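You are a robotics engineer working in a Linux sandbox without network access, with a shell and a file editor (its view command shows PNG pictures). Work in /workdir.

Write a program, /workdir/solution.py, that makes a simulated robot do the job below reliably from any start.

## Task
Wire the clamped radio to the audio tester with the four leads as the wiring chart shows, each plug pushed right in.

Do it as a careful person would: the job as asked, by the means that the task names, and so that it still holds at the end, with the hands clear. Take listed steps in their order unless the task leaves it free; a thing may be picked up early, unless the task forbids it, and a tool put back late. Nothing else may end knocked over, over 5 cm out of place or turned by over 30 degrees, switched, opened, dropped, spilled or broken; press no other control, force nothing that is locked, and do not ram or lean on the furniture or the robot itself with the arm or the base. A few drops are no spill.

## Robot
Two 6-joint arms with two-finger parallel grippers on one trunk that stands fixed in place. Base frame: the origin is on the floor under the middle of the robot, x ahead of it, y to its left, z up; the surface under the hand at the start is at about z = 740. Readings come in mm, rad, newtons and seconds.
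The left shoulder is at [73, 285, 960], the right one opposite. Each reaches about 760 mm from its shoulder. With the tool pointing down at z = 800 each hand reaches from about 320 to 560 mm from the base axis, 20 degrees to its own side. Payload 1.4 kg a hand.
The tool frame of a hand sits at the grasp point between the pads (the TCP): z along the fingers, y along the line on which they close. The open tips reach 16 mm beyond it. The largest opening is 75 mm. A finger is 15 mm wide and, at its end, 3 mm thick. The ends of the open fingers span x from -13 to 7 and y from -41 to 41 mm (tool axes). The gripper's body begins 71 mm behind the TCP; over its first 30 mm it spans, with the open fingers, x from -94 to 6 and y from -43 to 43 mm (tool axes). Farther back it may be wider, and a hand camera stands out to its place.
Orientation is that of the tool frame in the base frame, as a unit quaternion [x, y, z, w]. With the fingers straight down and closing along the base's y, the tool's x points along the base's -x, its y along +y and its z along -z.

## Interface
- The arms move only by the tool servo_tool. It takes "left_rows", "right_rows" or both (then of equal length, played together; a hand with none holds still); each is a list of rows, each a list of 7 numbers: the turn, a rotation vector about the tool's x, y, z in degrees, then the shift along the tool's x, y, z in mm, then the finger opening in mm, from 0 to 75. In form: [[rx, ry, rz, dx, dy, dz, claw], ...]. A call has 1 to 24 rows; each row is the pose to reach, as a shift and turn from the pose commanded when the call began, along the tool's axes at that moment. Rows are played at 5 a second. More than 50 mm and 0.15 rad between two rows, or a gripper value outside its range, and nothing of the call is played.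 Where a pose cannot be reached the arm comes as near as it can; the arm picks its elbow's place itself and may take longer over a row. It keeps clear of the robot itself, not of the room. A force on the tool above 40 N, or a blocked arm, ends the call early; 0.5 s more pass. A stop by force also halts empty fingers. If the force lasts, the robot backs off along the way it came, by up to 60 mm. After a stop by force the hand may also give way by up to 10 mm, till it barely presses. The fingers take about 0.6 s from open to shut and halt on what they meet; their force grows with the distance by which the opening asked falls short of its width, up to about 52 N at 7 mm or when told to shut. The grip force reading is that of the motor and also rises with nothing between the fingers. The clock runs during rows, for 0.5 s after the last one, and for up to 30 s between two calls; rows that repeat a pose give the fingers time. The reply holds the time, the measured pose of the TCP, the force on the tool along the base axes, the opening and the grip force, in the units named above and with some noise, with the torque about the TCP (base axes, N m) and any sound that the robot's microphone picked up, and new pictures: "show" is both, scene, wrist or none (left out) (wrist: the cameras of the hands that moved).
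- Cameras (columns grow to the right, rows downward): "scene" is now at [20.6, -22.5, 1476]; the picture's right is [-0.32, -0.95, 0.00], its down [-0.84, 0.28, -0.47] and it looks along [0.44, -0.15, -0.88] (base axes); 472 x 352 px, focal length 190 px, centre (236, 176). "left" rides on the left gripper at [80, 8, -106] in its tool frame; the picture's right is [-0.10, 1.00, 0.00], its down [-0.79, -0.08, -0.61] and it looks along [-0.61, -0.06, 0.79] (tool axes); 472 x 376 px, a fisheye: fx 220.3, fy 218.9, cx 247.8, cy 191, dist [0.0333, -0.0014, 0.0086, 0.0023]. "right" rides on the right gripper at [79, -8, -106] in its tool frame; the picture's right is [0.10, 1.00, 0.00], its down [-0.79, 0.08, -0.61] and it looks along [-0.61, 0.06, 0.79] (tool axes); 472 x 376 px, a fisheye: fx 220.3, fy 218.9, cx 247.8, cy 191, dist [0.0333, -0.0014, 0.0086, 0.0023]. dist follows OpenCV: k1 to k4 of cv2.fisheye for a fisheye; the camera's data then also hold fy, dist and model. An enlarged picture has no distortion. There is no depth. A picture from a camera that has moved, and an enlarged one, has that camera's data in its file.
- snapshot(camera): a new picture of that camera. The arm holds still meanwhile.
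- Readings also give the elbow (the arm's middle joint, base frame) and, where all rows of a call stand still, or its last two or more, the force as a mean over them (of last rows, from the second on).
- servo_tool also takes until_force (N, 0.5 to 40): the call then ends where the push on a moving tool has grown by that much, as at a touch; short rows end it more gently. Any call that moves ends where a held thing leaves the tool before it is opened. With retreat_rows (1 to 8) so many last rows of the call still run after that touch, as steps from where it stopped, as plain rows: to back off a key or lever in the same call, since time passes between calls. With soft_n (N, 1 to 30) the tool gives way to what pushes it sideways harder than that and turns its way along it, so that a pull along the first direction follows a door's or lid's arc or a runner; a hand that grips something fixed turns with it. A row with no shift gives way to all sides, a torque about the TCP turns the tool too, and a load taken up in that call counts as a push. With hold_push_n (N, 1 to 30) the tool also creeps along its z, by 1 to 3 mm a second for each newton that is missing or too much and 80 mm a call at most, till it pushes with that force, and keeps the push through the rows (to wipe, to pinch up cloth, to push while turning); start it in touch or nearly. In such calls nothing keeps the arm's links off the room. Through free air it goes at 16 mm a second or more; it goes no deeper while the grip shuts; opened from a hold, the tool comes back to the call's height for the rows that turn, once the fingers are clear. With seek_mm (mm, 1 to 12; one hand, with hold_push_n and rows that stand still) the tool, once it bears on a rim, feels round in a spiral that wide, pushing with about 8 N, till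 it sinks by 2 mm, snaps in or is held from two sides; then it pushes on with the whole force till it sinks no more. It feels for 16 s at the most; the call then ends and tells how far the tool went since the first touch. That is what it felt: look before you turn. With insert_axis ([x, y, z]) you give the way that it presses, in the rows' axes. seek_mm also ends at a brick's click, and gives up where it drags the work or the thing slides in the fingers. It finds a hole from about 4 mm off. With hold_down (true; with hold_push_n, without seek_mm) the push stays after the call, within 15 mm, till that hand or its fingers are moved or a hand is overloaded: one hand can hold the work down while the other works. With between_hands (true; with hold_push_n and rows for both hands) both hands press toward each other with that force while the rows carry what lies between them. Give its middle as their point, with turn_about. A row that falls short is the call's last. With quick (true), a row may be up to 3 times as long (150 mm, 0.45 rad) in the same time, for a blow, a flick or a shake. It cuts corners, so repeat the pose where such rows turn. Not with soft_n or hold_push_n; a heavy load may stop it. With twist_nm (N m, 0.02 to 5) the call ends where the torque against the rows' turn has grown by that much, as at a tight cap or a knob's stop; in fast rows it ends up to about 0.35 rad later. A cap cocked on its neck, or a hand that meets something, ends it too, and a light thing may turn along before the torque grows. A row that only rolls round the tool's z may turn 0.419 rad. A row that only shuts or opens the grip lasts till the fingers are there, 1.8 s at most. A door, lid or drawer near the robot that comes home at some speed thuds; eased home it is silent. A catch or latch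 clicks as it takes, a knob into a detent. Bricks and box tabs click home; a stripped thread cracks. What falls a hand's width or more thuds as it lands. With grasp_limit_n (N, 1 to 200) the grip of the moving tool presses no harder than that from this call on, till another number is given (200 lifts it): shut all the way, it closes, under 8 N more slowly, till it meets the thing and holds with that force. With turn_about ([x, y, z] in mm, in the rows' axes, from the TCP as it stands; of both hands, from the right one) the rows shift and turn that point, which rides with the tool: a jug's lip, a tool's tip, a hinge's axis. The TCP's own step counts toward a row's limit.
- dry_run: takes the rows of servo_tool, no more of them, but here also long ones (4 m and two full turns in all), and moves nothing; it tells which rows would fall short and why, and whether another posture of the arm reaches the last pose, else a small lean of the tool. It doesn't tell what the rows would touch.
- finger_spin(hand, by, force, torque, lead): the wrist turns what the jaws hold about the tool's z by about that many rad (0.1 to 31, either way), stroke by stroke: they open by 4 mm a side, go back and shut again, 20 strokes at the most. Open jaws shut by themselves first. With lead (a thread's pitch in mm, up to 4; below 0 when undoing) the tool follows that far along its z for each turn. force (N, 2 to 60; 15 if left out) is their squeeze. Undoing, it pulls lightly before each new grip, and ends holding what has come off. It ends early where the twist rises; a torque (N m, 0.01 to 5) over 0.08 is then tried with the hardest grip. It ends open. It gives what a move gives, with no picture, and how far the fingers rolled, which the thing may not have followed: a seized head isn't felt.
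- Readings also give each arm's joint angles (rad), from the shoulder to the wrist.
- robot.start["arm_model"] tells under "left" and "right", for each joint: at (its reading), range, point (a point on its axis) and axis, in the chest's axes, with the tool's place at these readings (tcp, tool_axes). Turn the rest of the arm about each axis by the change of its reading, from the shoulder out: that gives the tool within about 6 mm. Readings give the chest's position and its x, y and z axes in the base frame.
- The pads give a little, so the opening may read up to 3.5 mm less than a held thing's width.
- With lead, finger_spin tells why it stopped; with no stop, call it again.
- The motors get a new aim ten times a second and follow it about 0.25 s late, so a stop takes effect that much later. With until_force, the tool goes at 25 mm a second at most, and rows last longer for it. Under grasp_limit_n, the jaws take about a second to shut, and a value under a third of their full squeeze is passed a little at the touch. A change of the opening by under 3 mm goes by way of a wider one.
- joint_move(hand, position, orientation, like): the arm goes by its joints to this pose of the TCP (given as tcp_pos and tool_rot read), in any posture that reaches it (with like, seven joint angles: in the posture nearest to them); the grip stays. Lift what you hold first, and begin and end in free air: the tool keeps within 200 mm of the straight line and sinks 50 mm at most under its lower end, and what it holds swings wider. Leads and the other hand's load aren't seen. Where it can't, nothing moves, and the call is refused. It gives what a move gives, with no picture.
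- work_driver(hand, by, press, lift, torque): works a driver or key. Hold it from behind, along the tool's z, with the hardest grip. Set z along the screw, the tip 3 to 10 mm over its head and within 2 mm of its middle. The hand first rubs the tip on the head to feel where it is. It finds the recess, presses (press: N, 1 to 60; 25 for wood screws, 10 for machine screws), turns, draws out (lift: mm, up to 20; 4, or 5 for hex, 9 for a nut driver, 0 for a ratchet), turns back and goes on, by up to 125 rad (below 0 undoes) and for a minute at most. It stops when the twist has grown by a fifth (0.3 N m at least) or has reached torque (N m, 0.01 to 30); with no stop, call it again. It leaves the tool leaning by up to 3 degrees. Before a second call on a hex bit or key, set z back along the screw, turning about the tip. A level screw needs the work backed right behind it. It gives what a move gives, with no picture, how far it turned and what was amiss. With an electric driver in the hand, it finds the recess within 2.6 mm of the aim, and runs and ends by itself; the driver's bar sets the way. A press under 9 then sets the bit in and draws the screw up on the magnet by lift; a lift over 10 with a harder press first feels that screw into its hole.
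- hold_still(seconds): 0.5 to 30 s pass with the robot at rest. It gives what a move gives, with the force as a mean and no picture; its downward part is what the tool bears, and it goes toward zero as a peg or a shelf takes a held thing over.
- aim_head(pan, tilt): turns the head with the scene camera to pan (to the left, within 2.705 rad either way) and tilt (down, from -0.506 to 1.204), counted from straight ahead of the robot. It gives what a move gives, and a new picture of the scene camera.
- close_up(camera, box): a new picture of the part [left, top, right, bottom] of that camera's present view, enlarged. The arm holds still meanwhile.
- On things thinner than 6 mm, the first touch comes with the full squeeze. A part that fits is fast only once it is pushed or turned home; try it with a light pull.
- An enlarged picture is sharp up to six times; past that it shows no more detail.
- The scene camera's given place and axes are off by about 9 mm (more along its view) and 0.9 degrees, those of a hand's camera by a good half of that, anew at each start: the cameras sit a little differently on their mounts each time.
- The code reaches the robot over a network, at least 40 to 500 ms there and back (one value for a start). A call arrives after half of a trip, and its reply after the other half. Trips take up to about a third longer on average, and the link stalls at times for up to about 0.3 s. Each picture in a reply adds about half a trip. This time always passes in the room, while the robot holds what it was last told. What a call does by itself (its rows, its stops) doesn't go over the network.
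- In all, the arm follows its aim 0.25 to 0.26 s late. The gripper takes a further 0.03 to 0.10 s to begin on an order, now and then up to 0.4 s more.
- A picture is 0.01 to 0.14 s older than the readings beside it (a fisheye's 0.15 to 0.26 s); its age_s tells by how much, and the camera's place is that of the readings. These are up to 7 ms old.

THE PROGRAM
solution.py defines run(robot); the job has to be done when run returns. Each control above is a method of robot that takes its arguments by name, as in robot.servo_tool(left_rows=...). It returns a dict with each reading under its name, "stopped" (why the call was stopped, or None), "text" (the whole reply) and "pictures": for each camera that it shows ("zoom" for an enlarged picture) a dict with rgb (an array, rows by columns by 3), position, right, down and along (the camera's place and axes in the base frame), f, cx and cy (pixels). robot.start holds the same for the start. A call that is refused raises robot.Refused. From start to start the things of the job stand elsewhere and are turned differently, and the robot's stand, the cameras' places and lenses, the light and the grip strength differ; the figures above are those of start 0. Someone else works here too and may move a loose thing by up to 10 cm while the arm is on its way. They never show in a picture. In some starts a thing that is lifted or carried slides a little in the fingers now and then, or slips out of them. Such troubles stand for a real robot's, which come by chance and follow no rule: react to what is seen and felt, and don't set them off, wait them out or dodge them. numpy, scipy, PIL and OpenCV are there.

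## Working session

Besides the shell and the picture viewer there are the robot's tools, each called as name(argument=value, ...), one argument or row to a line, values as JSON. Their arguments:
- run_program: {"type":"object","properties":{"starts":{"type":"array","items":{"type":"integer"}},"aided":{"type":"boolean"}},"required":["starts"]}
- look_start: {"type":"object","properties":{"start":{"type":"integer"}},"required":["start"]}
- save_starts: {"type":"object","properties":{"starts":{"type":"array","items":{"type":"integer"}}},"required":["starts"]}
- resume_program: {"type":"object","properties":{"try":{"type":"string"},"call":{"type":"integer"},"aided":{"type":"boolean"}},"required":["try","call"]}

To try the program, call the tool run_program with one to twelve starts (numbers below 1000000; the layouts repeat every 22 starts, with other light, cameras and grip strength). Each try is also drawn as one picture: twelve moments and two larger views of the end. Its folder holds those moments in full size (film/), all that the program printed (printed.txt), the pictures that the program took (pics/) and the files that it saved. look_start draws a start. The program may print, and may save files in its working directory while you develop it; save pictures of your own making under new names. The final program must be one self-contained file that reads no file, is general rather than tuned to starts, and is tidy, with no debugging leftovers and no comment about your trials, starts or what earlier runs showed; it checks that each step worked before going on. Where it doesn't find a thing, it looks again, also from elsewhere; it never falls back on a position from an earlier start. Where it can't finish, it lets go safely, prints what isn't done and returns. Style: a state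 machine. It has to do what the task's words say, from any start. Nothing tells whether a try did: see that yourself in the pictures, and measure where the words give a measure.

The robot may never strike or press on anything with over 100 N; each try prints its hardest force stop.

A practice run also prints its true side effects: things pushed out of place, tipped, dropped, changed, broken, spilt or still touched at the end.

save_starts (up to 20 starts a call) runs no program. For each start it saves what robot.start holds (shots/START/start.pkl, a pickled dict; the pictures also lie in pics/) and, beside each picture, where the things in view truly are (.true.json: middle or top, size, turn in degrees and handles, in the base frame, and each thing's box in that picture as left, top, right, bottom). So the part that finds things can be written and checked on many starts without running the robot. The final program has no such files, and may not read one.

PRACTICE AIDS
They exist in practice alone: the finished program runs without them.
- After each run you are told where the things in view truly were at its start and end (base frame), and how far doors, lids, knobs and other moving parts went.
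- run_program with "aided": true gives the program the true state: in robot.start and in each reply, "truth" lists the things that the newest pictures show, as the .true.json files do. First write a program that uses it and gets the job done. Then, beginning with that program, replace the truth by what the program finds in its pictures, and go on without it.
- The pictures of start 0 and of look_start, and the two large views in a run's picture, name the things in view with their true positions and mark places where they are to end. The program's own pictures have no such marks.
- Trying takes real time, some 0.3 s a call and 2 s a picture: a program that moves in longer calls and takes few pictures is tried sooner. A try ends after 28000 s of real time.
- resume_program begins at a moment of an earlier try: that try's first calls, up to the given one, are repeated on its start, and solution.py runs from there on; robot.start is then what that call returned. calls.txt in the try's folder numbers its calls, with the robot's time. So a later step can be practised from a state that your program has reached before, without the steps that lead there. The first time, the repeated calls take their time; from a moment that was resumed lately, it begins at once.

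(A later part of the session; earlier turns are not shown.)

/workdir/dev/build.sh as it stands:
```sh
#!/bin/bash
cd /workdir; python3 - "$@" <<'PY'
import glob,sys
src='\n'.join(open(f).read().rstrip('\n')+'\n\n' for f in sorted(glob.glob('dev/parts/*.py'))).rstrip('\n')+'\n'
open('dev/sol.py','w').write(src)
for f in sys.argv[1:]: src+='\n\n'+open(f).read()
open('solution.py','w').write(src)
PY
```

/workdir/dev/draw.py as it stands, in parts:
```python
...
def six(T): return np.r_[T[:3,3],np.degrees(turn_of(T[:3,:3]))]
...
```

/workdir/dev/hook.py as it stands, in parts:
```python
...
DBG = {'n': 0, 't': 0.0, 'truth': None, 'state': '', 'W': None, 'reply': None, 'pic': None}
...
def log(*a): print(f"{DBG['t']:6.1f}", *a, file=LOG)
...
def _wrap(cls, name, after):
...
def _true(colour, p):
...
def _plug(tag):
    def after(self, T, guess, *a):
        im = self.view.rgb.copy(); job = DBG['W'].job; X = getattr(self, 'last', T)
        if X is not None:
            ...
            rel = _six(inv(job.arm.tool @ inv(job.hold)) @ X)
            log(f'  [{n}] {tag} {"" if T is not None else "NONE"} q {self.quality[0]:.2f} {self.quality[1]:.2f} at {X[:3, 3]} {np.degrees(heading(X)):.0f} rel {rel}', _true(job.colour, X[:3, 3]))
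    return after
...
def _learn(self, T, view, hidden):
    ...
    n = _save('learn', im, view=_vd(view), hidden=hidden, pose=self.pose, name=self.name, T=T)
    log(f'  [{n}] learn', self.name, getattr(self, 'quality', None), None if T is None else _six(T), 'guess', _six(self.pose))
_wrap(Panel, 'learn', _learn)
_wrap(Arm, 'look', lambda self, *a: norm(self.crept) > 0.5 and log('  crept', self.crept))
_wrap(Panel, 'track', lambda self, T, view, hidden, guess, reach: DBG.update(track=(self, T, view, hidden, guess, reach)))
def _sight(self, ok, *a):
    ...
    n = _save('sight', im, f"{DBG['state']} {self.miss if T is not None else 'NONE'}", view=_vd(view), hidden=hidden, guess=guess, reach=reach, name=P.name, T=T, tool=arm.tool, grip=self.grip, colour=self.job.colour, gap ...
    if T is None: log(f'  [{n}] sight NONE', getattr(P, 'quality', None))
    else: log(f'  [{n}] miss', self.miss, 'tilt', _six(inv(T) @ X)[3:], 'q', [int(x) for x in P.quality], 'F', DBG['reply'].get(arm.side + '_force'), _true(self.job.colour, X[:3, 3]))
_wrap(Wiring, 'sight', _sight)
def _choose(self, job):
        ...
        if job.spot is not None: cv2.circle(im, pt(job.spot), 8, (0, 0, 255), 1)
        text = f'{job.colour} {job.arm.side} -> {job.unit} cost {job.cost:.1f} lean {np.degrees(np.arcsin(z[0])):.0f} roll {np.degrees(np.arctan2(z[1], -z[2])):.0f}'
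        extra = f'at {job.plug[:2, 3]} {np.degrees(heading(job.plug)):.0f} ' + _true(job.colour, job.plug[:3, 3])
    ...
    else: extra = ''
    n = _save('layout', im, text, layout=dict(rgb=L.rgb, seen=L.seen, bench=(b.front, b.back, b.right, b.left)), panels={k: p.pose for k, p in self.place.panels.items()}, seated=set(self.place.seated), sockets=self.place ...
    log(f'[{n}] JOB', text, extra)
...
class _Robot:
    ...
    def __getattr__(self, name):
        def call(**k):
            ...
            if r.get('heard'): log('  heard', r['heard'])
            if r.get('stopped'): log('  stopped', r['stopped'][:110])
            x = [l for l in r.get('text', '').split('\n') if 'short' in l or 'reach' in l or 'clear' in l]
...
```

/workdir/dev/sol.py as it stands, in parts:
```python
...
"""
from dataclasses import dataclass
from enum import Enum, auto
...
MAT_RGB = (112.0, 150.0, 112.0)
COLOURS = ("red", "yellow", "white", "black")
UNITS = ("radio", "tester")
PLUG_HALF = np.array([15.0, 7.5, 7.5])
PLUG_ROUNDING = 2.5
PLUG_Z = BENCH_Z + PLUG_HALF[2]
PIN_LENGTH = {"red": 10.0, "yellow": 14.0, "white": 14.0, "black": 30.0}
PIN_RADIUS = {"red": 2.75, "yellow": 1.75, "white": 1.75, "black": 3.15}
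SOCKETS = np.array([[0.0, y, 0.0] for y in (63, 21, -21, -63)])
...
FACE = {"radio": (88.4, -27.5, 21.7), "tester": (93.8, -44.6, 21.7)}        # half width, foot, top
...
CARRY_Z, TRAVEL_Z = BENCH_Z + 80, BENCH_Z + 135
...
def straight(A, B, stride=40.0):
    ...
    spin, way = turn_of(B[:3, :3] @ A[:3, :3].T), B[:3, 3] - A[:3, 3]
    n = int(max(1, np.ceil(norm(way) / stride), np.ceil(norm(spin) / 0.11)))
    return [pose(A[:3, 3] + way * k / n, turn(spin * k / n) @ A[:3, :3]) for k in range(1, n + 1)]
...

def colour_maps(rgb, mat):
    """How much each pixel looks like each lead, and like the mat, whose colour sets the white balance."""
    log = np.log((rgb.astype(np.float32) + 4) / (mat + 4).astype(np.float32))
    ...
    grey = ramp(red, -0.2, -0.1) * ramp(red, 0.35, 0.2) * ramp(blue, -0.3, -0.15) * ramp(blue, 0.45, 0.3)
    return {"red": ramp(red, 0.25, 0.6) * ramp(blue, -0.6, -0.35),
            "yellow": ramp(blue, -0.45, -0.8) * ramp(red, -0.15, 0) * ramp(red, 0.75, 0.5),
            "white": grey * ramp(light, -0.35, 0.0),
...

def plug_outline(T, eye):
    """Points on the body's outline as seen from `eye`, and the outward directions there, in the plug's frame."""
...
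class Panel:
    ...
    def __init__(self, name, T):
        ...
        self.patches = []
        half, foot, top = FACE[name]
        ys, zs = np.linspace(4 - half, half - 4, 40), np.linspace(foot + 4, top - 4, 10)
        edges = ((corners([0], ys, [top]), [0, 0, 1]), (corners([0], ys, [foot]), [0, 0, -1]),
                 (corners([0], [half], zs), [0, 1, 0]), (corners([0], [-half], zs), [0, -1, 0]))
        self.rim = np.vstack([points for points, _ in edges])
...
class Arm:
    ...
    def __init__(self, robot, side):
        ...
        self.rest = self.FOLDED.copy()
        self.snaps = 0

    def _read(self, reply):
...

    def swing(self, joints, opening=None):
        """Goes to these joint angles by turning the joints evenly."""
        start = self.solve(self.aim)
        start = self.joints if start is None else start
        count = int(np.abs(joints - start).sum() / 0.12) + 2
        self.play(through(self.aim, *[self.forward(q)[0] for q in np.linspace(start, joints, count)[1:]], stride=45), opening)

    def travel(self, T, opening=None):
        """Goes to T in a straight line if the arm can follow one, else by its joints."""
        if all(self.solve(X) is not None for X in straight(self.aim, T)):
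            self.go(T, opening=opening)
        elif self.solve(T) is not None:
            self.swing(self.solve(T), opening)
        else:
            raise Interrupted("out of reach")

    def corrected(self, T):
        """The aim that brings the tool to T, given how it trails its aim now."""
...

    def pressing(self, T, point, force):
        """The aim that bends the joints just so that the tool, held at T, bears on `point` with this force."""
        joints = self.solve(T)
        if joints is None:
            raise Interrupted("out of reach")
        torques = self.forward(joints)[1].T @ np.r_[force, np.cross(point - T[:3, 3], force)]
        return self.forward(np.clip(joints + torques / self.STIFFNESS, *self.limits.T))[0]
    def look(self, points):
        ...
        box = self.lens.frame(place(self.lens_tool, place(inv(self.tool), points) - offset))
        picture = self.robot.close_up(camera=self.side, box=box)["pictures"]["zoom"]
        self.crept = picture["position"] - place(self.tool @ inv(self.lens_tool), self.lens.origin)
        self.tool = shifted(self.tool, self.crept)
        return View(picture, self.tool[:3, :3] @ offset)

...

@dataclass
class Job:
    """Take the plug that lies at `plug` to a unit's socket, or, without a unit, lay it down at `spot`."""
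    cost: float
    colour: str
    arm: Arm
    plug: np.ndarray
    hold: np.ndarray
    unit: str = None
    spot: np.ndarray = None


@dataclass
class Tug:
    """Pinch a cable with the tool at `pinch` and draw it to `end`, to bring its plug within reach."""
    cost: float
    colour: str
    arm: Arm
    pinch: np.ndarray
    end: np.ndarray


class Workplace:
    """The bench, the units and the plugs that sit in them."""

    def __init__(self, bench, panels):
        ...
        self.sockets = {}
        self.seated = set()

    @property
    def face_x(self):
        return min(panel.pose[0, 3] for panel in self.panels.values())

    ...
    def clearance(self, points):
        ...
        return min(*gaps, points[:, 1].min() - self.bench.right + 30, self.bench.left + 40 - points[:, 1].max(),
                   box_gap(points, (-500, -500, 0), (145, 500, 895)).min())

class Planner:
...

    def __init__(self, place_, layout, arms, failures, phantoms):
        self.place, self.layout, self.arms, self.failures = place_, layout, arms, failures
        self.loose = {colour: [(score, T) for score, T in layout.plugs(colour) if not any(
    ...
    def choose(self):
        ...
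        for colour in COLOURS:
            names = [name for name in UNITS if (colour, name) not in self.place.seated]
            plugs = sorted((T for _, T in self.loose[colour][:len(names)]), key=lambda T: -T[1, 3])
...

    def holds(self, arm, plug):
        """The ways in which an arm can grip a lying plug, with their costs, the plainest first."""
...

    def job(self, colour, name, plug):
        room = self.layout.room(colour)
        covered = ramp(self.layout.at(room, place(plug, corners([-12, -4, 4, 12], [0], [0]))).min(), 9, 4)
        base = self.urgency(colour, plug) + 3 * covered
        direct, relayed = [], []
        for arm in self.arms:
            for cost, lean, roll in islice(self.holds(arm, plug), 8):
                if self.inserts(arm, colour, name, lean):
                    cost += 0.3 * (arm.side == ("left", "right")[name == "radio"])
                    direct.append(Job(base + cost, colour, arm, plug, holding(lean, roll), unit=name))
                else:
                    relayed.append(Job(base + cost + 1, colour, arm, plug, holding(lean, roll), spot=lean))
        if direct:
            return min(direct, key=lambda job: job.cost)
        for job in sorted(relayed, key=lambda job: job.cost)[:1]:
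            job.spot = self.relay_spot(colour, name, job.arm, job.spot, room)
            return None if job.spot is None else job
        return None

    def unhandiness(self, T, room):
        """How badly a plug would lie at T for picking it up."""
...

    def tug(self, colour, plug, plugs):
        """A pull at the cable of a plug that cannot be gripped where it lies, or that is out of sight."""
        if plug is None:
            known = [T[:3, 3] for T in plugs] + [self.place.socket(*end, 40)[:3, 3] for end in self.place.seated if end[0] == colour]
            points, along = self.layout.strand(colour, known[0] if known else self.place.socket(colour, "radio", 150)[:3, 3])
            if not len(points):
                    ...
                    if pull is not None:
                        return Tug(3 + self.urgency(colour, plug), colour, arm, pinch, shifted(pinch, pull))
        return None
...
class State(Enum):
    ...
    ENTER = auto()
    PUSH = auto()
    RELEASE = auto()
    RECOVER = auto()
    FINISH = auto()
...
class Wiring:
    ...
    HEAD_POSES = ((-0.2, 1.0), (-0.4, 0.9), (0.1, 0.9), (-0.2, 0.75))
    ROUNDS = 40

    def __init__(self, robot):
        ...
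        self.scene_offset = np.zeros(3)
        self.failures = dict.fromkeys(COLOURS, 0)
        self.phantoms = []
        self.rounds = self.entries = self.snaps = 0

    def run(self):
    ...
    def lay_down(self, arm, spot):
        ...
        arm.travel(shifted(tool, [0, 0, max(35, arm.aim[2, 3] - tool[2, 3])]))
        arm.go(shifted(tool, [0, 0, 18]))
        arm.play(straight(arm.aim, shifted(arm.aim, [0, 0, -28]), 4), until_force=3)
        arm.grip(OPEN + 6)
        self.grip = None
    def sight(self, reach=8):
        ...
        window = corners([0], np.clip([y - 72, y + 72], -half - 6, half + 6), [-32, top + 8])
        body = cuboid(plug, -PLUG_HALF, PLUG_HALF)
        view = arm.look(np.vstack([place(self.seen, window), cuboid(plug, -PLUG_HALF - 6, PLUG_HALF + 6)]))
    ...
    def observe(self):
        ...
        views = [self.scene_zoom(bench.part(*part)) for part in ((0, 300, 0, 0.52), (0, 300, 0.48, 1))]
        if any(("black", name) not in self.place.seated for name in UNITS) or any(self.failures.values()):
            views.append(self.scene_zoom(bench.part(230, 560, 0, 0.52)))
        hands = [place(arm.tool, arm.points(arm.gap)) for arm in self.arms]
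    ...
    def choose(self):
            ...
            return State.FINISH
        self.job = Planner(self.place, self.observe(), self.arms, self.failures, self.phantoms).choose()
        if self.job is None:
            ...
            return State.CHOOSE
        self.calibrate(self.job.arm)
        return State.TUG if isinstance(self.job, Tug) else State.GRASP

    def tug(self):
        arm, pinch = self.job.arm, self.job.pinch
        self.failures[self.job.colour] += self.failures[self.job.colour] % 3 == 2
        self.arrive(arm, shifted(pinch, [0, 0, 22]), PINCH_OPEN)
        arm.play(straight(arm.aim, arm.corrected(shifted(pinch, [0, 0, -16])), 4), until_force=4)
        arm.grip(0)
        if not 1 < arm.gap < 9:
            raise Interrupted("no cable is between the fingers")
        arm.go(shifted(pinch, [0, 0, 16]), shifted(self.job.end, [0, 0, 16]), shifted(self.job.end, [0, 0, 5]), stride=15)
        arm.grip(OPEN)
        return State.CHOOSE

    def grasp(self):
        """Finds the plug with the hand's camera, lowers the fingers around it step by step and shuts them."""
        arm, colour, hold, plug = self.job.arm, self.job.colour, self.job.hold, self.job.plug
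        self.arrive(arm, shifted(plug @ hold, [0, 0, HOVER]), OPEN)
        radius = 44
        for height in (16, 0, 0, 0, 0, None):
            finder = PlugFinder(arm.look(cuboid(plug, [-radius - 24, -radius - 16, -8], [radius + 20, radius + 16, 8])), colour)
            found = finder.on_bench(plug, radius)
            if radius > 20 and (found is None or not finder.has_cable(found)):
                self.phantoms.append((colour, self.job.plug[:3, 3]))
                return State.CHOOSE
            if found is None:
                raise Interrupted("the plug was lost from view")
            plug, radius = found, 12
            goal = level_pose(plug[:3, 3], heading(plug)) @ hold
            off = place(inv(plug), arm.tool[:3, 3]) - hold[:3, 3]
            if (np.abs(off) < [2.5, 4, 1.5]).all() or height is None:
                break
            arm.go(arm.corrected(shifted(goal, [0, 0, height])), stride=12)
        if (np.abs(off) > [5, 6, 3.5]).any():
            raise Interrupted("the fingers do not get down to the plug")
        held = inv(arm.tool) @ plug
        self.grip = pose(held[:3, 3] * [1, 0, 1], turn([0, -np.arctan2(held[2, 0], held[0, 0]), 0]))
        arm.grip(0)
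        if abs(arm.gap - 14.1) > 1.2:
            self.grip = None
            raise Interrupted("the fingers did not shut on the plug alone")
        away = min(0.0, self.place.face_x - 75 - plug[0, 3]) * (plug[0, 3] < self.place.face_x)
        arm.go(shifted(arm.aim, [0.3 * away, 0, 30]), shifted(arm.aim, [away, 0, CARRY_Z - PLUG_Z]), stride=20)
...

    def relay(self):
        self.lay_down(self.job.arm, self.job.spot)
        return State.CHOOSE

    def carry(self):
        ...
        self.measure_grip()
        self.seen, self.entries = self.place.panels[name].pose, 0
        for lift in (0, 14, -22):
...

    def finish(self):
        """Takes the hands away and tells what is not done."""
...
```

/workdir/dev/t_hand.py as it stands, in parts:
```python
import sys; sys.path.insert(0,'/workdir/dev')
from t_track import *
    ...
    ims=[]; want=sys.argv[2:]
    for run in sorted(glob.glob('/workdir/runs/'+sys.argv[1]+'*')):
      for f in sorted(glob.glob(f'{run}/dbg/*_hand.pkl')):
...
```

```bash
cd /workdir && python3 - <<'E'
import re
def sub(p,old,new,n=1):
    s=open(p).read(); assert old in s,(p,old[:60]); open(p,'w').write(s.replace(old,new) if n==0 else s.replace(old,new,n))
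def between(p,a,b,new):
    s=open(p).read(); i=s.index(a); j=s.index(b,i) if b else len(s); open(p,'w').write(s[:i]+new+s[j:])
P='dev/parts/'
sub(P+'00_head.py','PIN_LENGTH =','GLINT = {"red": 0.15, "yellow": 0.15, "white": 0.05, "black": 0.3}          # of the outline, lost to reflections\nPIN_LENGTH =')
sub(P+'10_geometry.py','np.ceil(norm(spin) / 0.11)','np.ceil(norm(spin) / 0.145)')
sub(P+'20_view.py','''def colour_maps(rgb, mat):
    """How much each pixel looks like each lead, and like the mat, whose colour sets the white balance."""''','''def colour_maps(rgb, mat, vivid=1.0):
    """How much each pixel looks like each lead, and like the mat, whose colour sets the white balance.

    With `vivid` under 1, paler reds and yellows count too."""''')
sub(P+'20_view.py','ramp(red, 0.25, 0.6) *','ramp(red / vivid, 0.25, 0.6) *')
sub(P+'20_view.py','''ramp(blue, -0.45, -0.8) * ramp(red, -0.15, 0)''','''ramp(blue / vivid, -0.45, -0.8) * ramp(red, -0.15, 0)''')
# plug
between(P+'40_plug.py','def plug_outline','@@@' and '', '''def plug_outline(T, eye, inset=0.0):
    """Points on the body's outline as seen from `eye`, and the outward directions there, in the plug's frame."""
    eye = place(inv(T), eye)
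    plane = np.linalg.svd(eye[None])[2][1:].T * norm(eye)
    core = corners(*zip(PLUG_ROUNDING - PLUG_HALF, PLUG_HALF - PLUG_ROUNDING))
    hull = core[cv2.convexHull((unit(core - eye) @ plane).astype(np.float32), returnPoints=False)[:, 0]]
    points, outward = [], []
    for a, b in zip(hull, np.roll(hull, -1, 0)):
        normal = unit(np.cross(b - a, a - eye))
        normal *= np.sign(normal @ a)
        count = int(norm((unit(b - eye) - unit(a - eye)) @ plane)) + 1
        points.extend(np.linspace(a, b, count) + normal * (PLUG_ROUNDING - inset))
        outward.extend([normal] * count)
    points, outward = np.array(points), np.array(outward)
    cable = unit(np.linspace([-18, 0, 0], [-45, 0, -4], 12) - eye) @ plane
    free = norm((unit(points - eye) @ plane)[:, None] - cable, axis=2).min(1) > 3.0
    return points[free], outward[free]


class PlugFinder:
    """Finds a plug of one colour in a picture by the colour and the outline of its body."""

    def __init__(self, view, colour):
        self.view, self.inset = view, GLINT[colour]
        self.fill = colour_maps(view.image, mat_colour(view.rgb), 0.45)[colour].astype(np.float32)
        r, g, b = np.moveaxis(np.log(view.image + 8), -1, 0)
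        grey = np.minimum(r + b - 2 * g, 0)
        self.inner = {"red": r - g, "yellow": (r + g) / 2 - b, "white": grey + np.minimum(r, b),
                      "black": grey - np.maximum(r, g)}[colour]
        self.spill = self.fill * np.float32(0.6 if colour in ("red", "yellow") else 0)

    def scores(self, T, shifts, margin):
        """How well the plug fits at the pose T moved by each of these shifts, from 0 to 1."""
        points, outward = (part[::2] for part in plug_outline(T, self.view.origin, self.inset))
        inside, outside, middle = (self.view.project(place(T, ring) + (shifts @ T[:3, :3].T)[:, None])
                                   for ring in (points - margin * outward, points + margin * outward, points[::2] / 2))
        edge = ramp(pick(self.inner, inside) - pick(self.inner, outside), 0.03, 0.3)
        edge *= pick(self.fill, inside) * (1 - pick(self.spill, outside))
        return (0.7 * edge.mean(1) + 0.3 * pick(self.fill, middle).mean(1)) * self.view.sees(place(T, shifts), 10)

    def search(self, guess, shifts, turns):
        """The best fitting pose among these shifts and turns of a guess."""
        found = []
        for vector in turns:
            T = guess @ pose(rotation=turn(vector))
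            local = shifts @ turn(vector)
            scores = self.scores(T, local, 1.5) - 0.001 * norm(shifts, axis=1) - 0.1 * norm(vector)
            found.append((scores.max(), T @ pose(local[scores.argmax()])))
        return max(found, key=lambda item: item[0])[1]

    def fit(self, T, prior, spread):
        """The pose refined on the outline, and how well it fits, from 0 to 1."""
        for reach in (2.5, 1.8, 1.2, 0.8):
            points, outward = plug_outline(T, self.view.origin, self.inset)
            misfit, _ = outline_misfit(self.view, T, points, outward, reach, inner=self.inner)
            T = settle(T, [(misfit, 0.2 + 0.25 * reach)], prior, spread)
        share = (np.abs(misfit(T)) < 0.5).sum() / len(points)
        self.quality = share, self.scores(T, np.zeros((1, 3)), 1.2)[0]
        return T, (share + self.scores(T, np.zeros((1, 3)), 1.2)[0]) / 2

    def has_cable(self, T):
        """Whether the cable leaves the end that the pose takes for the rear."""
        strips = (place(T, corners(way * np.arange(22, 32, 2), range(-4, 5), [0])).reshape(5, 9, 3) for way in (-1, 1))
        rear, front = (pick(self.fill, self.view.project(strip)).max(1).mean() for strip in strips)
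        return rear > 0.5 or rear > front

    def on_bench(self, guess, radius):
        """A lying plug within `radius` of a guess: its pose, or None."""
        steps, sure = np.arange(-radius, radius + 1, 2.0), radius < 20
        T = self.search(guess, corners(steps, steps, [0]), corners([0], [0], np.radians(np.arange(-24, 25, 8))))
        T, fitness = self.fit(T, guess if sure else T, [4, 6, 4, 0.04, 0.03, 0.1] if sure else [10, 10, 8, 0.06, 0.06, 0.2])
        return T if fitness > (0.6 if sure else 0.52) else None

    def in_hand(self, guess):
        """A plug between the fingers, or None. It keeps the pitch that it was gripped at unless it has clearly turned."""
        shifts = corners(np.arange(-10, 11.0), [0], np.arange(-7, 8.0))
        T, fitness = self.fit(self.search(guess, shifts, np.zeros((1, 3))), guess, [3, 0.7, 5, 0.015, 0.003, 0.015])
        turned = self.search(guess, shifts, corners([0], np.radians(np.arange(-24, 25, 6)), [0]))
        turned, its_fitness = self.fit(turned, guess, [3, 0.7, 5, 0.015, 0.2, 0.015])
        self.both = fitness, its_fitness, np.degrees(turn_of(guess[:3, :3].T @ turned[:3, :3])[1])
        if apart(T, turned)[1] > 0.09 and its_fitness > fitness + 0.04:
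            T, fitness = turned, its_fitness
        return T if fitness > 0.45 else None
''')
# arm
sub(P+'50_arm.py','''        self.snaps = 0
''','''        self.sag, self.friction = np.zeros(6), np.full(6, 0.007)
        self.snaps = 0
''')
between(P+'50_arm.py','    def swing(','    def travel(','''    def swing(self, joints, opening=None):
        """Goes to these joint angles by turning the joints evenly."""
        start = self.solve(self.aim)
        way = [self.forward(q)[0] for q in np.linspace(self.joints if start is None else start, joints, 200)]
        stops = [self.aim]
        for T, following in zip(way, way[1:]):
            if (np.array(apart(stops[-1], following)) > (47, 0.14)).any():
                stops.append(T)
        self.play(through(*stops, way[-1], stride=49), opening)

''')
between(P+'50_arm.py','    def corrected(','    def pressing(','''    def angles(self, T):
        joints = self.solve(T)
        if joints is None:
            raise Interrupted("out of reach")
        return joints

    def leading(self, T):
        """The aim that brings the tool to T although its joints sag and stick, and the way that each has to turn."""
        goal = self.angles(T)
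        way = np.clip((goal - self.angles(self.tool)) / 0.004, -1, 1)
        return self.forward(np.clip(goal + self.sag + self.friction * way, *self.limits.T))[0], way

    def reach(self, T, stride):
        """Brings the tool to T as nearly as it can, and learns from how far each joint falls short."""
        aim, way = self.leading(T)
        self.go(aim, stride=stride)
        short = np.clip(self.angles(T) - self.angles(self.tool), -0.012, 0.012)
        self.sag = np.clip(self.sag + 0.4 * short, -0.03, 0.03)
        self.friction = np.clip(self.friction + 0.15 * short * way, 0.003, 0.025)

''')
sub(P+'50_arm.py','''        joints = self.solve(T)
        if joints is None:
            raise Interrupted("out of reach")
        torques''','''        joints = self.angles(T)
        torques''')
sub(P+'50_arm.py','''        elif self.solve(T) is not None:
            self.swing(self.solve(T), opening)
        else:
            raise Interrupted("out of reach")
''','''        else:
            self.swing(self.angles(T), opening)
''')
sub(P+'50_arm.py','''        picture = self.robot.close_up(camera=self.side, box=box)["pictures"]["zoom"]
        self.crept = picture["position"] - place(self.tool @ inv(self.lens_tool), self.lens.origin)
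        self.tool = shifted(self.tool, self.crept)
''','''        reply = self.robot.close_up(camera=self.side, box=box)
        self.snaps += "snap" in str(reply.get("heard"))
        picture = reply["pictures"]["zoom"]
        self.tool = shifted(self.tool, picture["position"] - place(self.tool @ inv(self.lens_tool), self.lens.origin))
''')
# plan
between(P+'60_plan.py','@dataclass\nclass Job','class Workplace','''@dataclass
class Step:
    """Work on one end of a lead: the end that belongs in `unit`."""
    cost: float
    colour: str
    unit: str
    arm: Arm


@dataclass
class Job(Step):
    """Take the plug that lies at `plug` to its socket, or lay it down at `spot` for the other arm."""
    plug: np.ndarray
    hold: np.ndarray
    spot: np.ndarray = None


@dataclass
class Tug(Step):
    """Pinch the cable with the tool at `pinch` and draw it to `end`, to bring its plug within reach."""
    pinch: np.ndarray
    end: np.ndarray


''')
sub(P+'60_plan.py','''        self.seated = set()
''','''        self.seated = set()
        self.failures = Counter()           # by end, a pair of colour and unit
        self.fumbles = Counter()            # failed grasps in a row, by end
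        self.phantoms = []                  # what looked like a plug from the head but not from close by
''')
sub(P+'60_plan.py','(145, 500, 895)','(170, 500, 895)')
between(P+'60_plan.py','    def __init__(self, place_','    def holds(','''    def __init__(self, work, layout, arms):
        self.work, self.layout, self.arms = work, layout, arms
        self.loose = {colour: [(score, T) for score, T in layout.plugs(colour) if not any(
            kind == colour and norm(T[:3, 3] - spot) < 12 for kind, spot in work.phantoms)] for colour in COLOURS}

    def open_ends(self):
        """For each end that is not in its socket: its colour, its unit and where its plug lies, or None."""
        middle = np.mean([panel.pose[1, 3] for panel in self.work.panels.values()])
        for colour in COLOURS:
            names = [name for name in UNITS if (colour, name) not in self.work.seated]
            plugs = sorted((T for _, T in self.loose[colour][:len(names)]), key=lambda T: -T[1, 3])
            if len(plugs) == 1 and plugs[0][1, 3] < middle:
                names.reverse()
            yield from ((colour, name, plug) for name, plug in zip(names, plugs + [None, None]))

    def choose(self):
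        """The cheapest step that brings an open end nearer to its socket, or None."""
        best = None
        for urgency, colour, name, plug in sorted(((self.urgency(*end), *end) for end in self.open_ends()), key=lambda e: e[0]):
            if best is not None and best.cost <= urgency:
                break
            step = self.job(colour, name, plug) if plug is not None and self.work.fumbles[colour, name] < 2 else None
            step = step or self.tug(colour, name, plug)
            if step is not None:
                step.cost += urgency
                best = step if best is None or step.cost < best.cost else best
        return best

    def urgency(self, colour, name, plug):
        """Least for a lead that is half done and for plugs that later ones would shut in; the long black lead comes last."""
        cost = 0.8 * self.work.failures[colour, name]
        if colour == "black":
            return cost + 10 + 4 * (name == "radio")
        if plug is not None and plug[0, 3] < self.work.face_x:
            ys = [panel.pose[1, 3] for panel in self.work.panels.values()]
            cost -= 5 * ramp(box_gap(plug[:2, 3], (self.work.face_x, min(ys) - 90), (np.inf, max(ys) + 90)), 220, 20)
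        return cost + 8 - 4 * any((colour, other) in self.work.seated for other in UNITS)

''')
between(P+'60_plan.py','    def job(','    def unhandiness','''    def job(self, colour, name, plug):
        """The plainest way to take a lying plug to its socket, or else to the other arm; or None."""
        room = self.layout.room(colour)
        covered = 3 * ramp(self.layout.at(room, place(plug, corners([-12, -4, 4, 12], [0], [0]))).min(), 9, 4)
        options = []
        for arm in self.arms:
            stretch = ramp(norm((self.work.socket(colour, name)[:3, 3] - arm.pivots[0])[:2]), 450, 620)
            for cost, lean, roll in islice(self.holds(arm, plug), 8):
                direct = self.inserts(arm, colour, name, lean)
                options.append((not direct, cost + direct * stretch, len(options), arm, lean, roll))
        if not options:
            return None
        relayed, cost, _, arm, lean, roll = min(options)
        spot = self.relay_spot(colour, name, arm, lean, room) if relayed else None
        if relayed and spot is None:
            return None
        return Job(0.5 * cost + covered, colour, name, arm, plug, holding(lean, roll), spot)

''')
sub(P+'60_plan.py','''    def tug(self, colour, plug, plugs):''','''    def tug(self, colour, name, plug):''')
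sub(P+'60_plan.py','''            known = [T[:3, 3] for T in plugs] + [self.place.socket(*end, 40)[:3, 3] for end in self.place.seated if end[0] == colour]
''','''            known = [self.place.socket(*end, 40)[:3, 3] for end in self.place.seated if end[0] == colour]
            known += [T[:3, 3] for _, T in self.loose[colour]]
''')
sub(P+'60_plan.py','Tug(3 + self.urgency(colour, plug), colour, arm, pinch','Tug(2.0, colour, name, arm, pinch')
sub(P+'60_plan.py','self.place.','self.work.',0)
sub(P+'00_head.py','from dataclasses','from collections import Counter\nfrom dataclasses')
# machine
M=P+'70_machine.py'
sub(M,'self.place.','self.work.',0); sub(M,'self.place ','self.work ',0); sub(M,'self.place,','self.work,',0)
sub(M,'''        self.failures = dict.fromkeys(COLOURS, 0)
        self.phantoms = []
        self.rounds = self.entries = self.snaps = 0
''','''        self.rounds = self.entries = self.searches = self.snaps = 0
''')
sub(M,"    ROUNDS = 40\n","    ROUNDS = 22\n    SEARCH = ((0, 0.3), (0, 2), (0, -1.5), (1.7, 0.3), (-1.7, 0.3), (0, 3.4), (0, -3))          # aims around a hole: left, up\n")
sub(M,'''        arm.go(shifted(tool, [0, 0, 18]))
        arm.play(straight(arm.aim, shifted(arm.aim, [0, 0, -28]), 4), until_force=3)
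''','''        arm.go(shifted(tool, [0, 0, 18]))
        arm.play(straight(arm.aim, shifted(arm.aim, [0, 0, -36]), 4), until_force=3)
''')
between(M,'        half, foot, top = FACE[name]\n        y =','        body = cuboid','''        half, foot, top = FACE[name]
        y = SOCKETS[self.work.sockets[name][colour], 1]
        window = corners([0], np.clip([y - 112, y + 112], -half - 6, half + 6), [-32, top + 8])
''')
sub(M,' or any(self.failures.values()):\n            views',' or self.work.failures:\n            views')
between(M,'        self.job = Planner(','        self.calibrate(self.job.arm)','''        self.job = Planner(self.work, self.observe(), self.arms).choose()
        if self.job is None:
            if not self.work.phantoms and not +self.work.fumbles:
                print("No way was found to the plugs that are left.")
                return State.FINISH
            self.work.phantoms, self.work.fumbles = [], Counter()
            return State.CHOOSE
        self.end, self.miss = (self.job.colour, self.job.unit), None
''')
sub(M,'self.work = self.scene = self.job =','self.work = self.scene = self.job = self.end =')
between(M,'    def tug(self)','    def relay(self)','''    def tug(self):
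        """Pinches a cable and draws its plug to a better place."""
        arm, pinch = self.job.arm, self.job.pinch
        self.arrive(arm, shifted(pinch, [0, 0, 22]), PINCH_OPEN)
        arm.play(straight(arm.aim, shifted(pinch, [0, 0, -24]), 4), until_force=4)
        arm.grip(0)
        if not 1 < arm.gap < 9:
            raise Interrupted("no cable is between the fingers")
        arm.go(shifted(pinch, [0, 0, 16]), shifted(self.job.end, [0, 0, 16]), shifted(self.job.end, [0, 0, 5]), stride=15)
        arm.grip(OPEN)
        self.work.fumbles[self.end] = 0
        return State.CHOOSE

    def find_plug(self, guess, radius):
        arm, reach = self.job.arm, [radius + 24, radius + 16, 8]
        finder = PlugFinder(arm.look(cuboid(guess, np.negative(reach), reach)), self.job.colour)
        plug = finder.on_bench(guess, radius)
        return plug if plug is not None and finder.has_cable(plug) else None

    def grasp(self):
        """Finds the plug with the hand's camera, lowers the fingers around it step by step and shuts them."""
        arm, hold = self.job.arm, self.job.hold
        self.arrive(arm, shifted(self.job.plug @ hold, [0, 0, HOVER]), OPEN)
        plug = self.find_plug(self.job.plug, 44)
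        if plug is None:
            self.work.phantoms.append((self.job.colour, self.job.plug[:3, 3]))
            return State.CHOOSE
        self.work.fumbles[self.end] += 1
        for height in (18, 18, 0, 0, 0):
            off = place(inv(plug), arm.tool[:3, 3]) - hold[:3, 3]
            if height and off[2] < 30 and abs(off[1]) < 5:
                continue
            if not height and (np.abs(off - [-0.5, 0, -1]) < [3, 4.5, 3]).all():
                break
            yaw = heading(plug if off[2] > 10 else arm.tool @ inv(hold))
            arm.reach(shifted(level_pose(plug[:3, 3], yaw) @ hold, [0, 0, height]), 12)
            found = self.find_plug(plug, 12)
            plug = plug if found is None else found
        held = inv(arm.tool) @ plug
        if (np.abs(place(inv(plug), arm.tool[:3, 3]) - hold[:3, 3] - [-1, 0, -1]) > [6, 6.5, 5]).any():
            raise Interrupted("the fingers do not get down to the plug")
        arm.grip(0)
        if abs(arm.gap - 14.1) > 1.2:
            raise Interrupted("the fingers did not shut on the plug alone")
        self.grip = pose(held[:3, 3] * [1, 0, 1], turn([0, -np.arctan2(held[2, 0], held[0, 0]), 0]))
        self.lift(arm, plug)
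        return State.CARRY if self.job.spot is None else State.RELAY

    def lift(self, arm, plug):
        """Draws the plug back from under cables that its pin would hook, and raises it clear of the units."""
        raised = shifted(arm.aim, [0, 0, 10])
        back = shifted(raised, -(8 + PIN_LENGTH[self.job.colour]) * plug[:3, 0])
        if self.work.clearance(place(back, arm.points(arm.gap))) < 8 or not arm.reaches(back, shifted(back, [0, 0, 70])):
            back = raised
        away = min(0.0, self.work.face_x - 75 - (back @ self.grip)[0, 3]) * (plug[0, 3] < self.work.face_x)
        arm.go(raised, back, shifted(back, [0.3 * away, 0, 25]), shifted(back, [away, 0, CARRY_Z - PLUG_Z - 10]), stride=20)

''')
sub(M,'''        self.lay_down(self.job.arm, self.job.spot)
''','''        self.lay_down(self.job.arm, self.job.spot)
        self.work.fumbles[self.end] = 0
''')
between(M,'        self.seen, self.entries =','    def finish(self)','''        self.work.fumbles[self.end] = 0
        self.seen, self.entries, self.searches, self.snaps = self.work.panels[name].pose, 0, 0, arm.snaps
        for lift in (0, 14, -22):
            if lift:
                arm.go(shifted(arm.aim, [0, 0, lift]))
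            if self.sight(24):
                return State.LINE_UP
        raise Interrupted("the panel is not recognised")

    def line_up(self):
        """Nears the socket in steps, each corrected by a picture, till the tip is just before the hole."""
        aside = self.SEARCH[self.searches]
        for _ in range(6):
            gap, off = -self.miss[0], norm(self.miss[1:] - aside)
            if 2 < gap < 10 and off < 2:
                break
            self.job.arm.reach(self.tool_at(-15 if gap > 22 else -6, aside), 5)
            if not self.sight() and not self.sight(24):
                raise Interrupted("the panel was lost from view")
        return State.ENTER

    def enter(self):
        """Sets the pin into the hole with a light push."""
        arm, aside = self.job.arm, self.SEARCH[self.searches]
        aim = arm.leading(self.tool_at(4, aside))[0]
        arm.play(through(arm.aim, aim, stride=3) + through(aim, self.pushing(aim, 3.5), stride=10))
        self.sight()
        landed = self.miss[0] > -4 and min(norm(self.miss[1:]), norm(self.miss[1:] - aside)) < 2.8
        return State.PUSH if landed or arm.snaps > self.snaps else State.BACK_OFF

    def push(self):
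        """Pushes the plug home in one swell of force, harder and with a wiggle each time, till it snaps in."""
        arm, length = self.job.arm, PIN_LENGTH[self.job.colour]
        for force, wiggle in ((19, 0.0), (24, 0.06), (27, 0.1)):
            if arm.snaps > self.snaps:
                break
            home = self.tool_at(length)
            rocked = [home @ self.grip @ pose(rotation=turn([0, way * wiggle, 0])) @ inv(self.grip) for way in (1, 0, -1)]
            swell = [self.pushing(home, share * force) for share in (0.25, 0.5, 0.75)]
            peak = [self.pushing(T, force) for T in rocked for _ in range(2 if wiggle else 1)]
            try:
                arm.play(through(arm.aim, *swell, peak[0], stride=30) + through(*peak, swell[1], home, stride=48))
            except Interrupted as stop:
                if "blocked" not in str(stop):
                    raise
            if self.sight() and arm.snaps == self.snaps and (self.miss[0] < 3 or norm(self.miss[1:]) > 3.5):
                break
        if arm.snaps > self.snaps:
            self.work.seated.add(self.end)
            return State.RELEASE
        self.searches += 1
        return State.BACK_OFF

    def withdraw(self):
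        """Draws the pin straight out of the socket, or away from the panel."""
        arm = self.job.arm
        back = -(max(self.miss[0], 0) + 18) * self.seen[:3, 0]
        arm.go(arm.tool, shifted(arm.tool, back), stride=12)

    def back_off(self):
        self.withdraw()
        self.entries += 1
        if self.entries > 8 or self.searches == len(self.SEARCH):
            raise Interrupted("the plug does not go in")
        self.measure_grip()
        if not self.sight() and not self.sight(24):
            raise Interrupted("the panel was lost from view")
        return State.LINE_UP

    def release(self):
        arm = self.job.arm
        arm.go(arm.tool)
        self.grip = None
        arm.grip(OPEN)
        arm.go(arm.aim @ pose([0, 0, -35]), stride=12)
        return State.CHOOSE

    def recover(self):
        """Lays down what is still held, and counts the failure against its end."""
        if self.job is None:
            return State.FINISH
        arm = self.job.arm
        self.work.failures[self.end] += 1
        try:
            if self.grip is not None and arm.gap > 10:
                if self.miss is not None and self.miss[0] > -8:
                    self.withdraw()
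                plug = arm.tool @ self.grip
                x = min(plug[0, 3], self.work.face_x - 90) if plug[0, 3] < self.work.face_x else plug[0, 3]
                self.lay_down(arm, level_pose([x, plug[1, 3], PLUG_Z], heading(plug)))
        finally:
            self.grip = None
        arm.grip(OPEN)
        return State.CHOOSE

''')
sub(M,'    PUSH = auto()\n','    PUSH = auto()\n    BACK_OFF = auto()\n')
# hook
H='dev/hook.py'
sub(H,"\n_wrap(Arm, 'look', lambda self, *a: norm(self.crept) > 0.5 and log('  crept', self.crept))","""
MOVES = []
_reach = Arm.reach
def reach(self, T, stride):
    rec = dict(state=DBG['state'], side=self.side, n=DBG['n'], aim0=self.solve(self.aim), q0=self.solve(self.tool), goal=self.solve(T), sag=self.sag, fr=self.friction)
    _reach(self, T, stride)
    rec.update(aim=self.solve(self.aim), q=self.solve(self.tool), err=self.tool[:3, 3] - T[:3, 3]); MOVES.append(rec); pickle.dump(MOVES, open('dbg/moves.pkl', 'wb'))
Arm.reach = reach
_wrap(Arm, 'grip', lambda self, r, o: o == 0 and log('  gap', self.gap))""")
sub(H,'self.place.','self.work.',0); sub(H,'W.place','W.work',0); sub(H,'dict(self.failures)','dict(self.work.failures)')
sub(H,"'q', [int(x) for x in P.quality], 'F', DBG['reply'].get(arm.side + '_force'),","'q', *[int(x) for x in P.quality],")
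sub(H,"""rel {rel}', _true(""","""rel {rel}', np.round(getattr(self, 'both', []), 2).tolist() or '', _true(""")
sub(H,"X = getattr(self, 'last', T)","X = T if T is not None else getattr(self, 'last', T)")
sub(H,"""return f"true {t['centre']} {t['yaw'] + 90} {t['tilt']}\"""","""return "true %d %d %d yaw %d tilt %d" % (*t['centre'], (t['yaw'] + 270) % 360 - 180, t['tilt'])""")
sub(H,"-> {job.unit} cost","-> {job.unit}{\"\" if job.spot is None else \" RELAY\"} cost")
sub(H,"getattr(self, 'quality', None), None if T","np.round(getattr(self, 'quality', 0), 2).tolist(), None if T")
sub(H,"log(f'  [{n}] sight NONE', getattr(P, 'quality', None))","log(f'  [{n}] sight NONE', np.round(getattr(P, 'quality', 0), 2).tolist())")
sub(H,"log('  stopped', r['stopped'][:110])","log('  stopped', r['stopped'][8:75])")
E
bash dev/build.sh dev/hook.py; python3 -m pyflakes dev/sol.py 2>/dev/null | head; sed -i 's/print(tag,d\[.colour.\],np.round(F.quality,2)/print(tag,d["colour"],np.round(F.both,2)/' dev/t_hand.py; python3 dev/t_hand.py 017 12 20 32 45 57 72 88 96 175 207 222 239 268 280 184
```

```text
1:12 white [0.75 0.75 1.83] [ 1.72  -0.159 -1.384  0.524  0.034 -0.004] was [ 0.7   -0.876  1.732]
1:20 yellow [0.83 0.86 0.55] [ 1.028  0.179 -0.571 -0.149  0.012  0.329] was [ 2.903 -1.382  0.147]
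1:32 red [ 0.91  0.88 -0.54] [ 0.199 -0.022 -0.238 -0.356 -0.01  -0.038] was [ 2.872 -1.189 -0.537]
1:45 white [0.77 0.83 2.65] [ 1.28  -0.509  0.031  0.128  0.034  0.088] was [-1.102  1.162  2.905]
1:57 white [0.83 0.64 5.39] [ 0.122  0.1    0.383 -0.535  0.014  0.336] was [0.141 0.396 0.472]
1:72 white [0.81 0.82 2.57] [ 0.808 -0.139  0.609 -0.434  0.02   0.519] was [0.828 1.15  3.202]
1:88 yellow [ 0.85  0.89 -0.4 ] [-1.366 -0.232  0.86  -0.117 -0.007 -0.177] was [ 1.298 -0.08  -0.488]
1:96 yellow [0.85 0.84 0.11] [-1.499 -0.221  0.979  0.421  0.003 -0.04 ] was [ 0.293 -3.346 17.486]
1:175 red [0.85 0.85 1.36] [-1.554  0.053  1.144 -0.797  0.03  -0.438] was [-0.969  1.036  1.511]
1:184 red [ 0.94  0.9  -0.34] [-2.38  -0.256  0.526 -0.327 -0.017 -0.119] was [ 0.093 -0.399 -0.588]
1:207 white [0.78 0.81 1.6 ] [ 1.65   0.311 -0.924  0.335  0.018  0.03 ] was [ 2.097 -1.045  0.945]
1:222 black [ 0.73  0.68 22.99] [-3.991 -0.029  4.32   0.763 -0.004 -0.848] was [-0.427  2.584 -0.348]
1:239 yellow [ 0.82  0.87 -2.59] [-2.624 -0.211  1.163  0.201 -0.059 -1.064] was [ 1.994 -4.606 14.79 ]
1:268 black [ 0.83  0.83 -0.97] [-3.313  0.325  2.976 -0.022 -0.015  0.544] was [ 0.629  0.732 -1.206]
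1:280 yellow [0.84 0.84 0.58] [-1.417 -0.36   0.765  0.263  0.009 -0.243] was [-0.725  0.494  0.476]
```

```bash
cd /workdir && cat > dev/t_bench.py <<'E'
import sys; sys.path.insert(0,'/workdir/dev')
from t_hand import *
ims=[]; want=sys.argv[2:]; Q={}
for run in sorted(glob.glob('/workdir/runs/'+sys.argv[1]+'*')):
  for f in sorted(glob.glob(f'{run}/dbg/*_bench.pkl')):
    n=int(os.path.basename(f)[:3]); tag=run.split('start')[1]+':'+str(n)
    if want and str(n) not in want and tag not in want: continue
    d=pickle.load(open(f,'rb')); v=mkview(d['view']); F=PlugFinder(v,d['colour']); T=F.on_bench(d['guess'],*d['args'])
    cab=T is not None and F.has_cable(T); Q.setdefault((d['colour'],d['args'][0]),[]).append(F.quality)
    dd=None if T is None or d['T'] is None else six(inv(d['T'])@T)
    if want or T is None or d['T'] is None or not cab or np.abs(dd[:3]).max()>5:
        print(tag,d['colour'],d['args'],np.round(F.quality,2),cab,dd,d['T'] is not None)
        im=crop(v,T,d['colour'],1.2 if d['args'][0]<20 else 2.5,190,[(d['guess'],(0,255,0))]); cv2.putText(im,tag,(3,15),0,.5,(0,255,255),1); ims.append(im)
for k in sorted(Q): print(k,len(Q[k]),'mean',np.mean(Q[k],0).round(2),'min',np.min(np.mean(Q[k],1)).round(2))
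if ims: sheet(ims[:20],5,'a')
E
python3 dev/t_bench.py 017
```

```text
1:231 black (12,) [0.76 0.48] True None False
1:233 black (44,) [0.72 0.81] True [-5.653 -0.377  4.429 -0.229 -0.575  0.185] True
1:234 black (12,) [0.77 0.48] True None False
1:252 black (12,) [0.45 0.57] False None True
1:253 black (12,) [0.41 0.53] False None False
1:260 yellow (12,) [0.82 0.74] True None False
1:276 yellow (12,) [0.42 0.78] False [-0.919 -0.963  1.079  1.525  3.396  4.86 ] True
1:277 yellow (12,) [0.85 0.83] False [-2.547  0.168  0.915  0.017  0.412 -0.067] True
1:278 yellow (12,) [0.81 0.82] False [-1.381  0.089  0.507  0.057 -0.097  0.367] True
1:279 yellow (12,) [0.83 0.83] False [-1.827  0.062  0.64  -0.16   0.084 -0.272] True
1:288 black (44,) [0.49 0.72] True None False
('black', 12) 18 mean [0.8  0.68] min 0.47
('black', 44) 7 mean [0.75 0.86] min 0.6
('red', 12) 7 mean [0.86 0.99] min 0.9
('red', 44) 2 mean [0.64 0.96] min 0.77
('white', 12) 14 mean [0.92 0.88] min 0.82
('white', 44) 5 mean [0.8  0.95] min 0.78
('yellow', 12) 21 mean [0.83 0.89] min 0.6
('yellow', 44) 6 mean [0.75 0.96] min 0.78
```

```bash
cd /workdir && python3 - <<'E'
p='dev/parts/70_machine.py'; s=open(p).read()
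s=s.replace("return plug if plug is not None and finder.has_cable(plug) else None","return plug if plug is not None and (radius < 20 or finder.has_cable(plug)) else None")
open(p,'w').write(s)
E
bash dev/build.sh dev/hook.py; cat > dev/t_plan2.py <<'E'
import sys; sys.path.insert(0,'/workdir/dev')
from t_track import *
class FakeRobot:
    def __init__(s,n): s.start=pickle.load(open(f'/workdir/shots/{n%22}/start.pkl','rb'))
def load_plan(f):
    d=pickle.load(open(f,'rb')); n=int(f.split('start')[1].split('/')[0]); R=FakeRobot(n)
    arms=[Arm(R,s) for s in ('right','left')]; b=Bench(*d['layout']['bench'])
    L=Layout.__new__(Layout); L.bench=b; L.rgb=d['layout']['rgb']; L.seen=d['layout']['seen']
    maps=colour_maps(L.rgb,np.array(MAT_RGB)); L.maps={c:(maps[c]*L.seen).astype(np.float32) for c in COLOURS}; L.bare=np.clip(maps["mat"]+maps["red"]+maps["yellow"],0,1).astype(np.float32)
    W=Workplace(b,{k:Panel(k,T) for k,T in d['panels'].items()}); W.sockets=d['sockets']; W.seated=d['seated']
    return Planner(W,L,arms)
if __name__=='__main__':
    run=glob.glob('/workdir/runs/'+sys.argv[1]+'*')[0]
    for n in sys.argv[2:]:
        P=load_plan(f'{run}/dbg/{int(n):03d}_layout.pkl'); t=time.time(); j=P.choose()
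        print(n,type(j).__name__,j and (round(float(j.cost),1),j.colour,j.unit,j.arm.side,getattr(j,'spot',None) is not None and six(j.spot)),'%.1fs'%(time.time()-t))
E
ls shots | head -30 | tr '\n' ' '; python3 dev/t_plan2.py 017 4 16 27 40 53 81 169 197 215 229 287
```

```text
0 1 10 11 12 13 14 15 16 17 18 19 2 20 21 3 4 5 6 7 8 9 4 Job (4.1, 'white', 'radio', 'right', False) 0.4s
16 Job (3.9, 'white', 'radio', 'left', False) 0.1s
27 Job (3.6, 'yellow', 'radio', 'right', False) 0.3s
40 Job (3.6, 'yellow', 'radio', 'right', False) 0.6s
53 Job (0.9, 'white', 'tester', 'right', False) 0.1s
81 Job (0.5, 'white', 'tester', 'right', False) 0.1s
169 Job (0.6, 'yellow', 'radio', 'right', False) 0.2s
197 Job (0.4, 'white', 'tester', 'right', False) 0.1s
215 Job (3.9, 'yellow', 'radio', 'right', False) 0.2s
229 Job (3.9, 'yellow', 'radio', 'right', False) 0.2s
287 Job (12.6, 'black', 'tester', 'right', False) 0.1s
```

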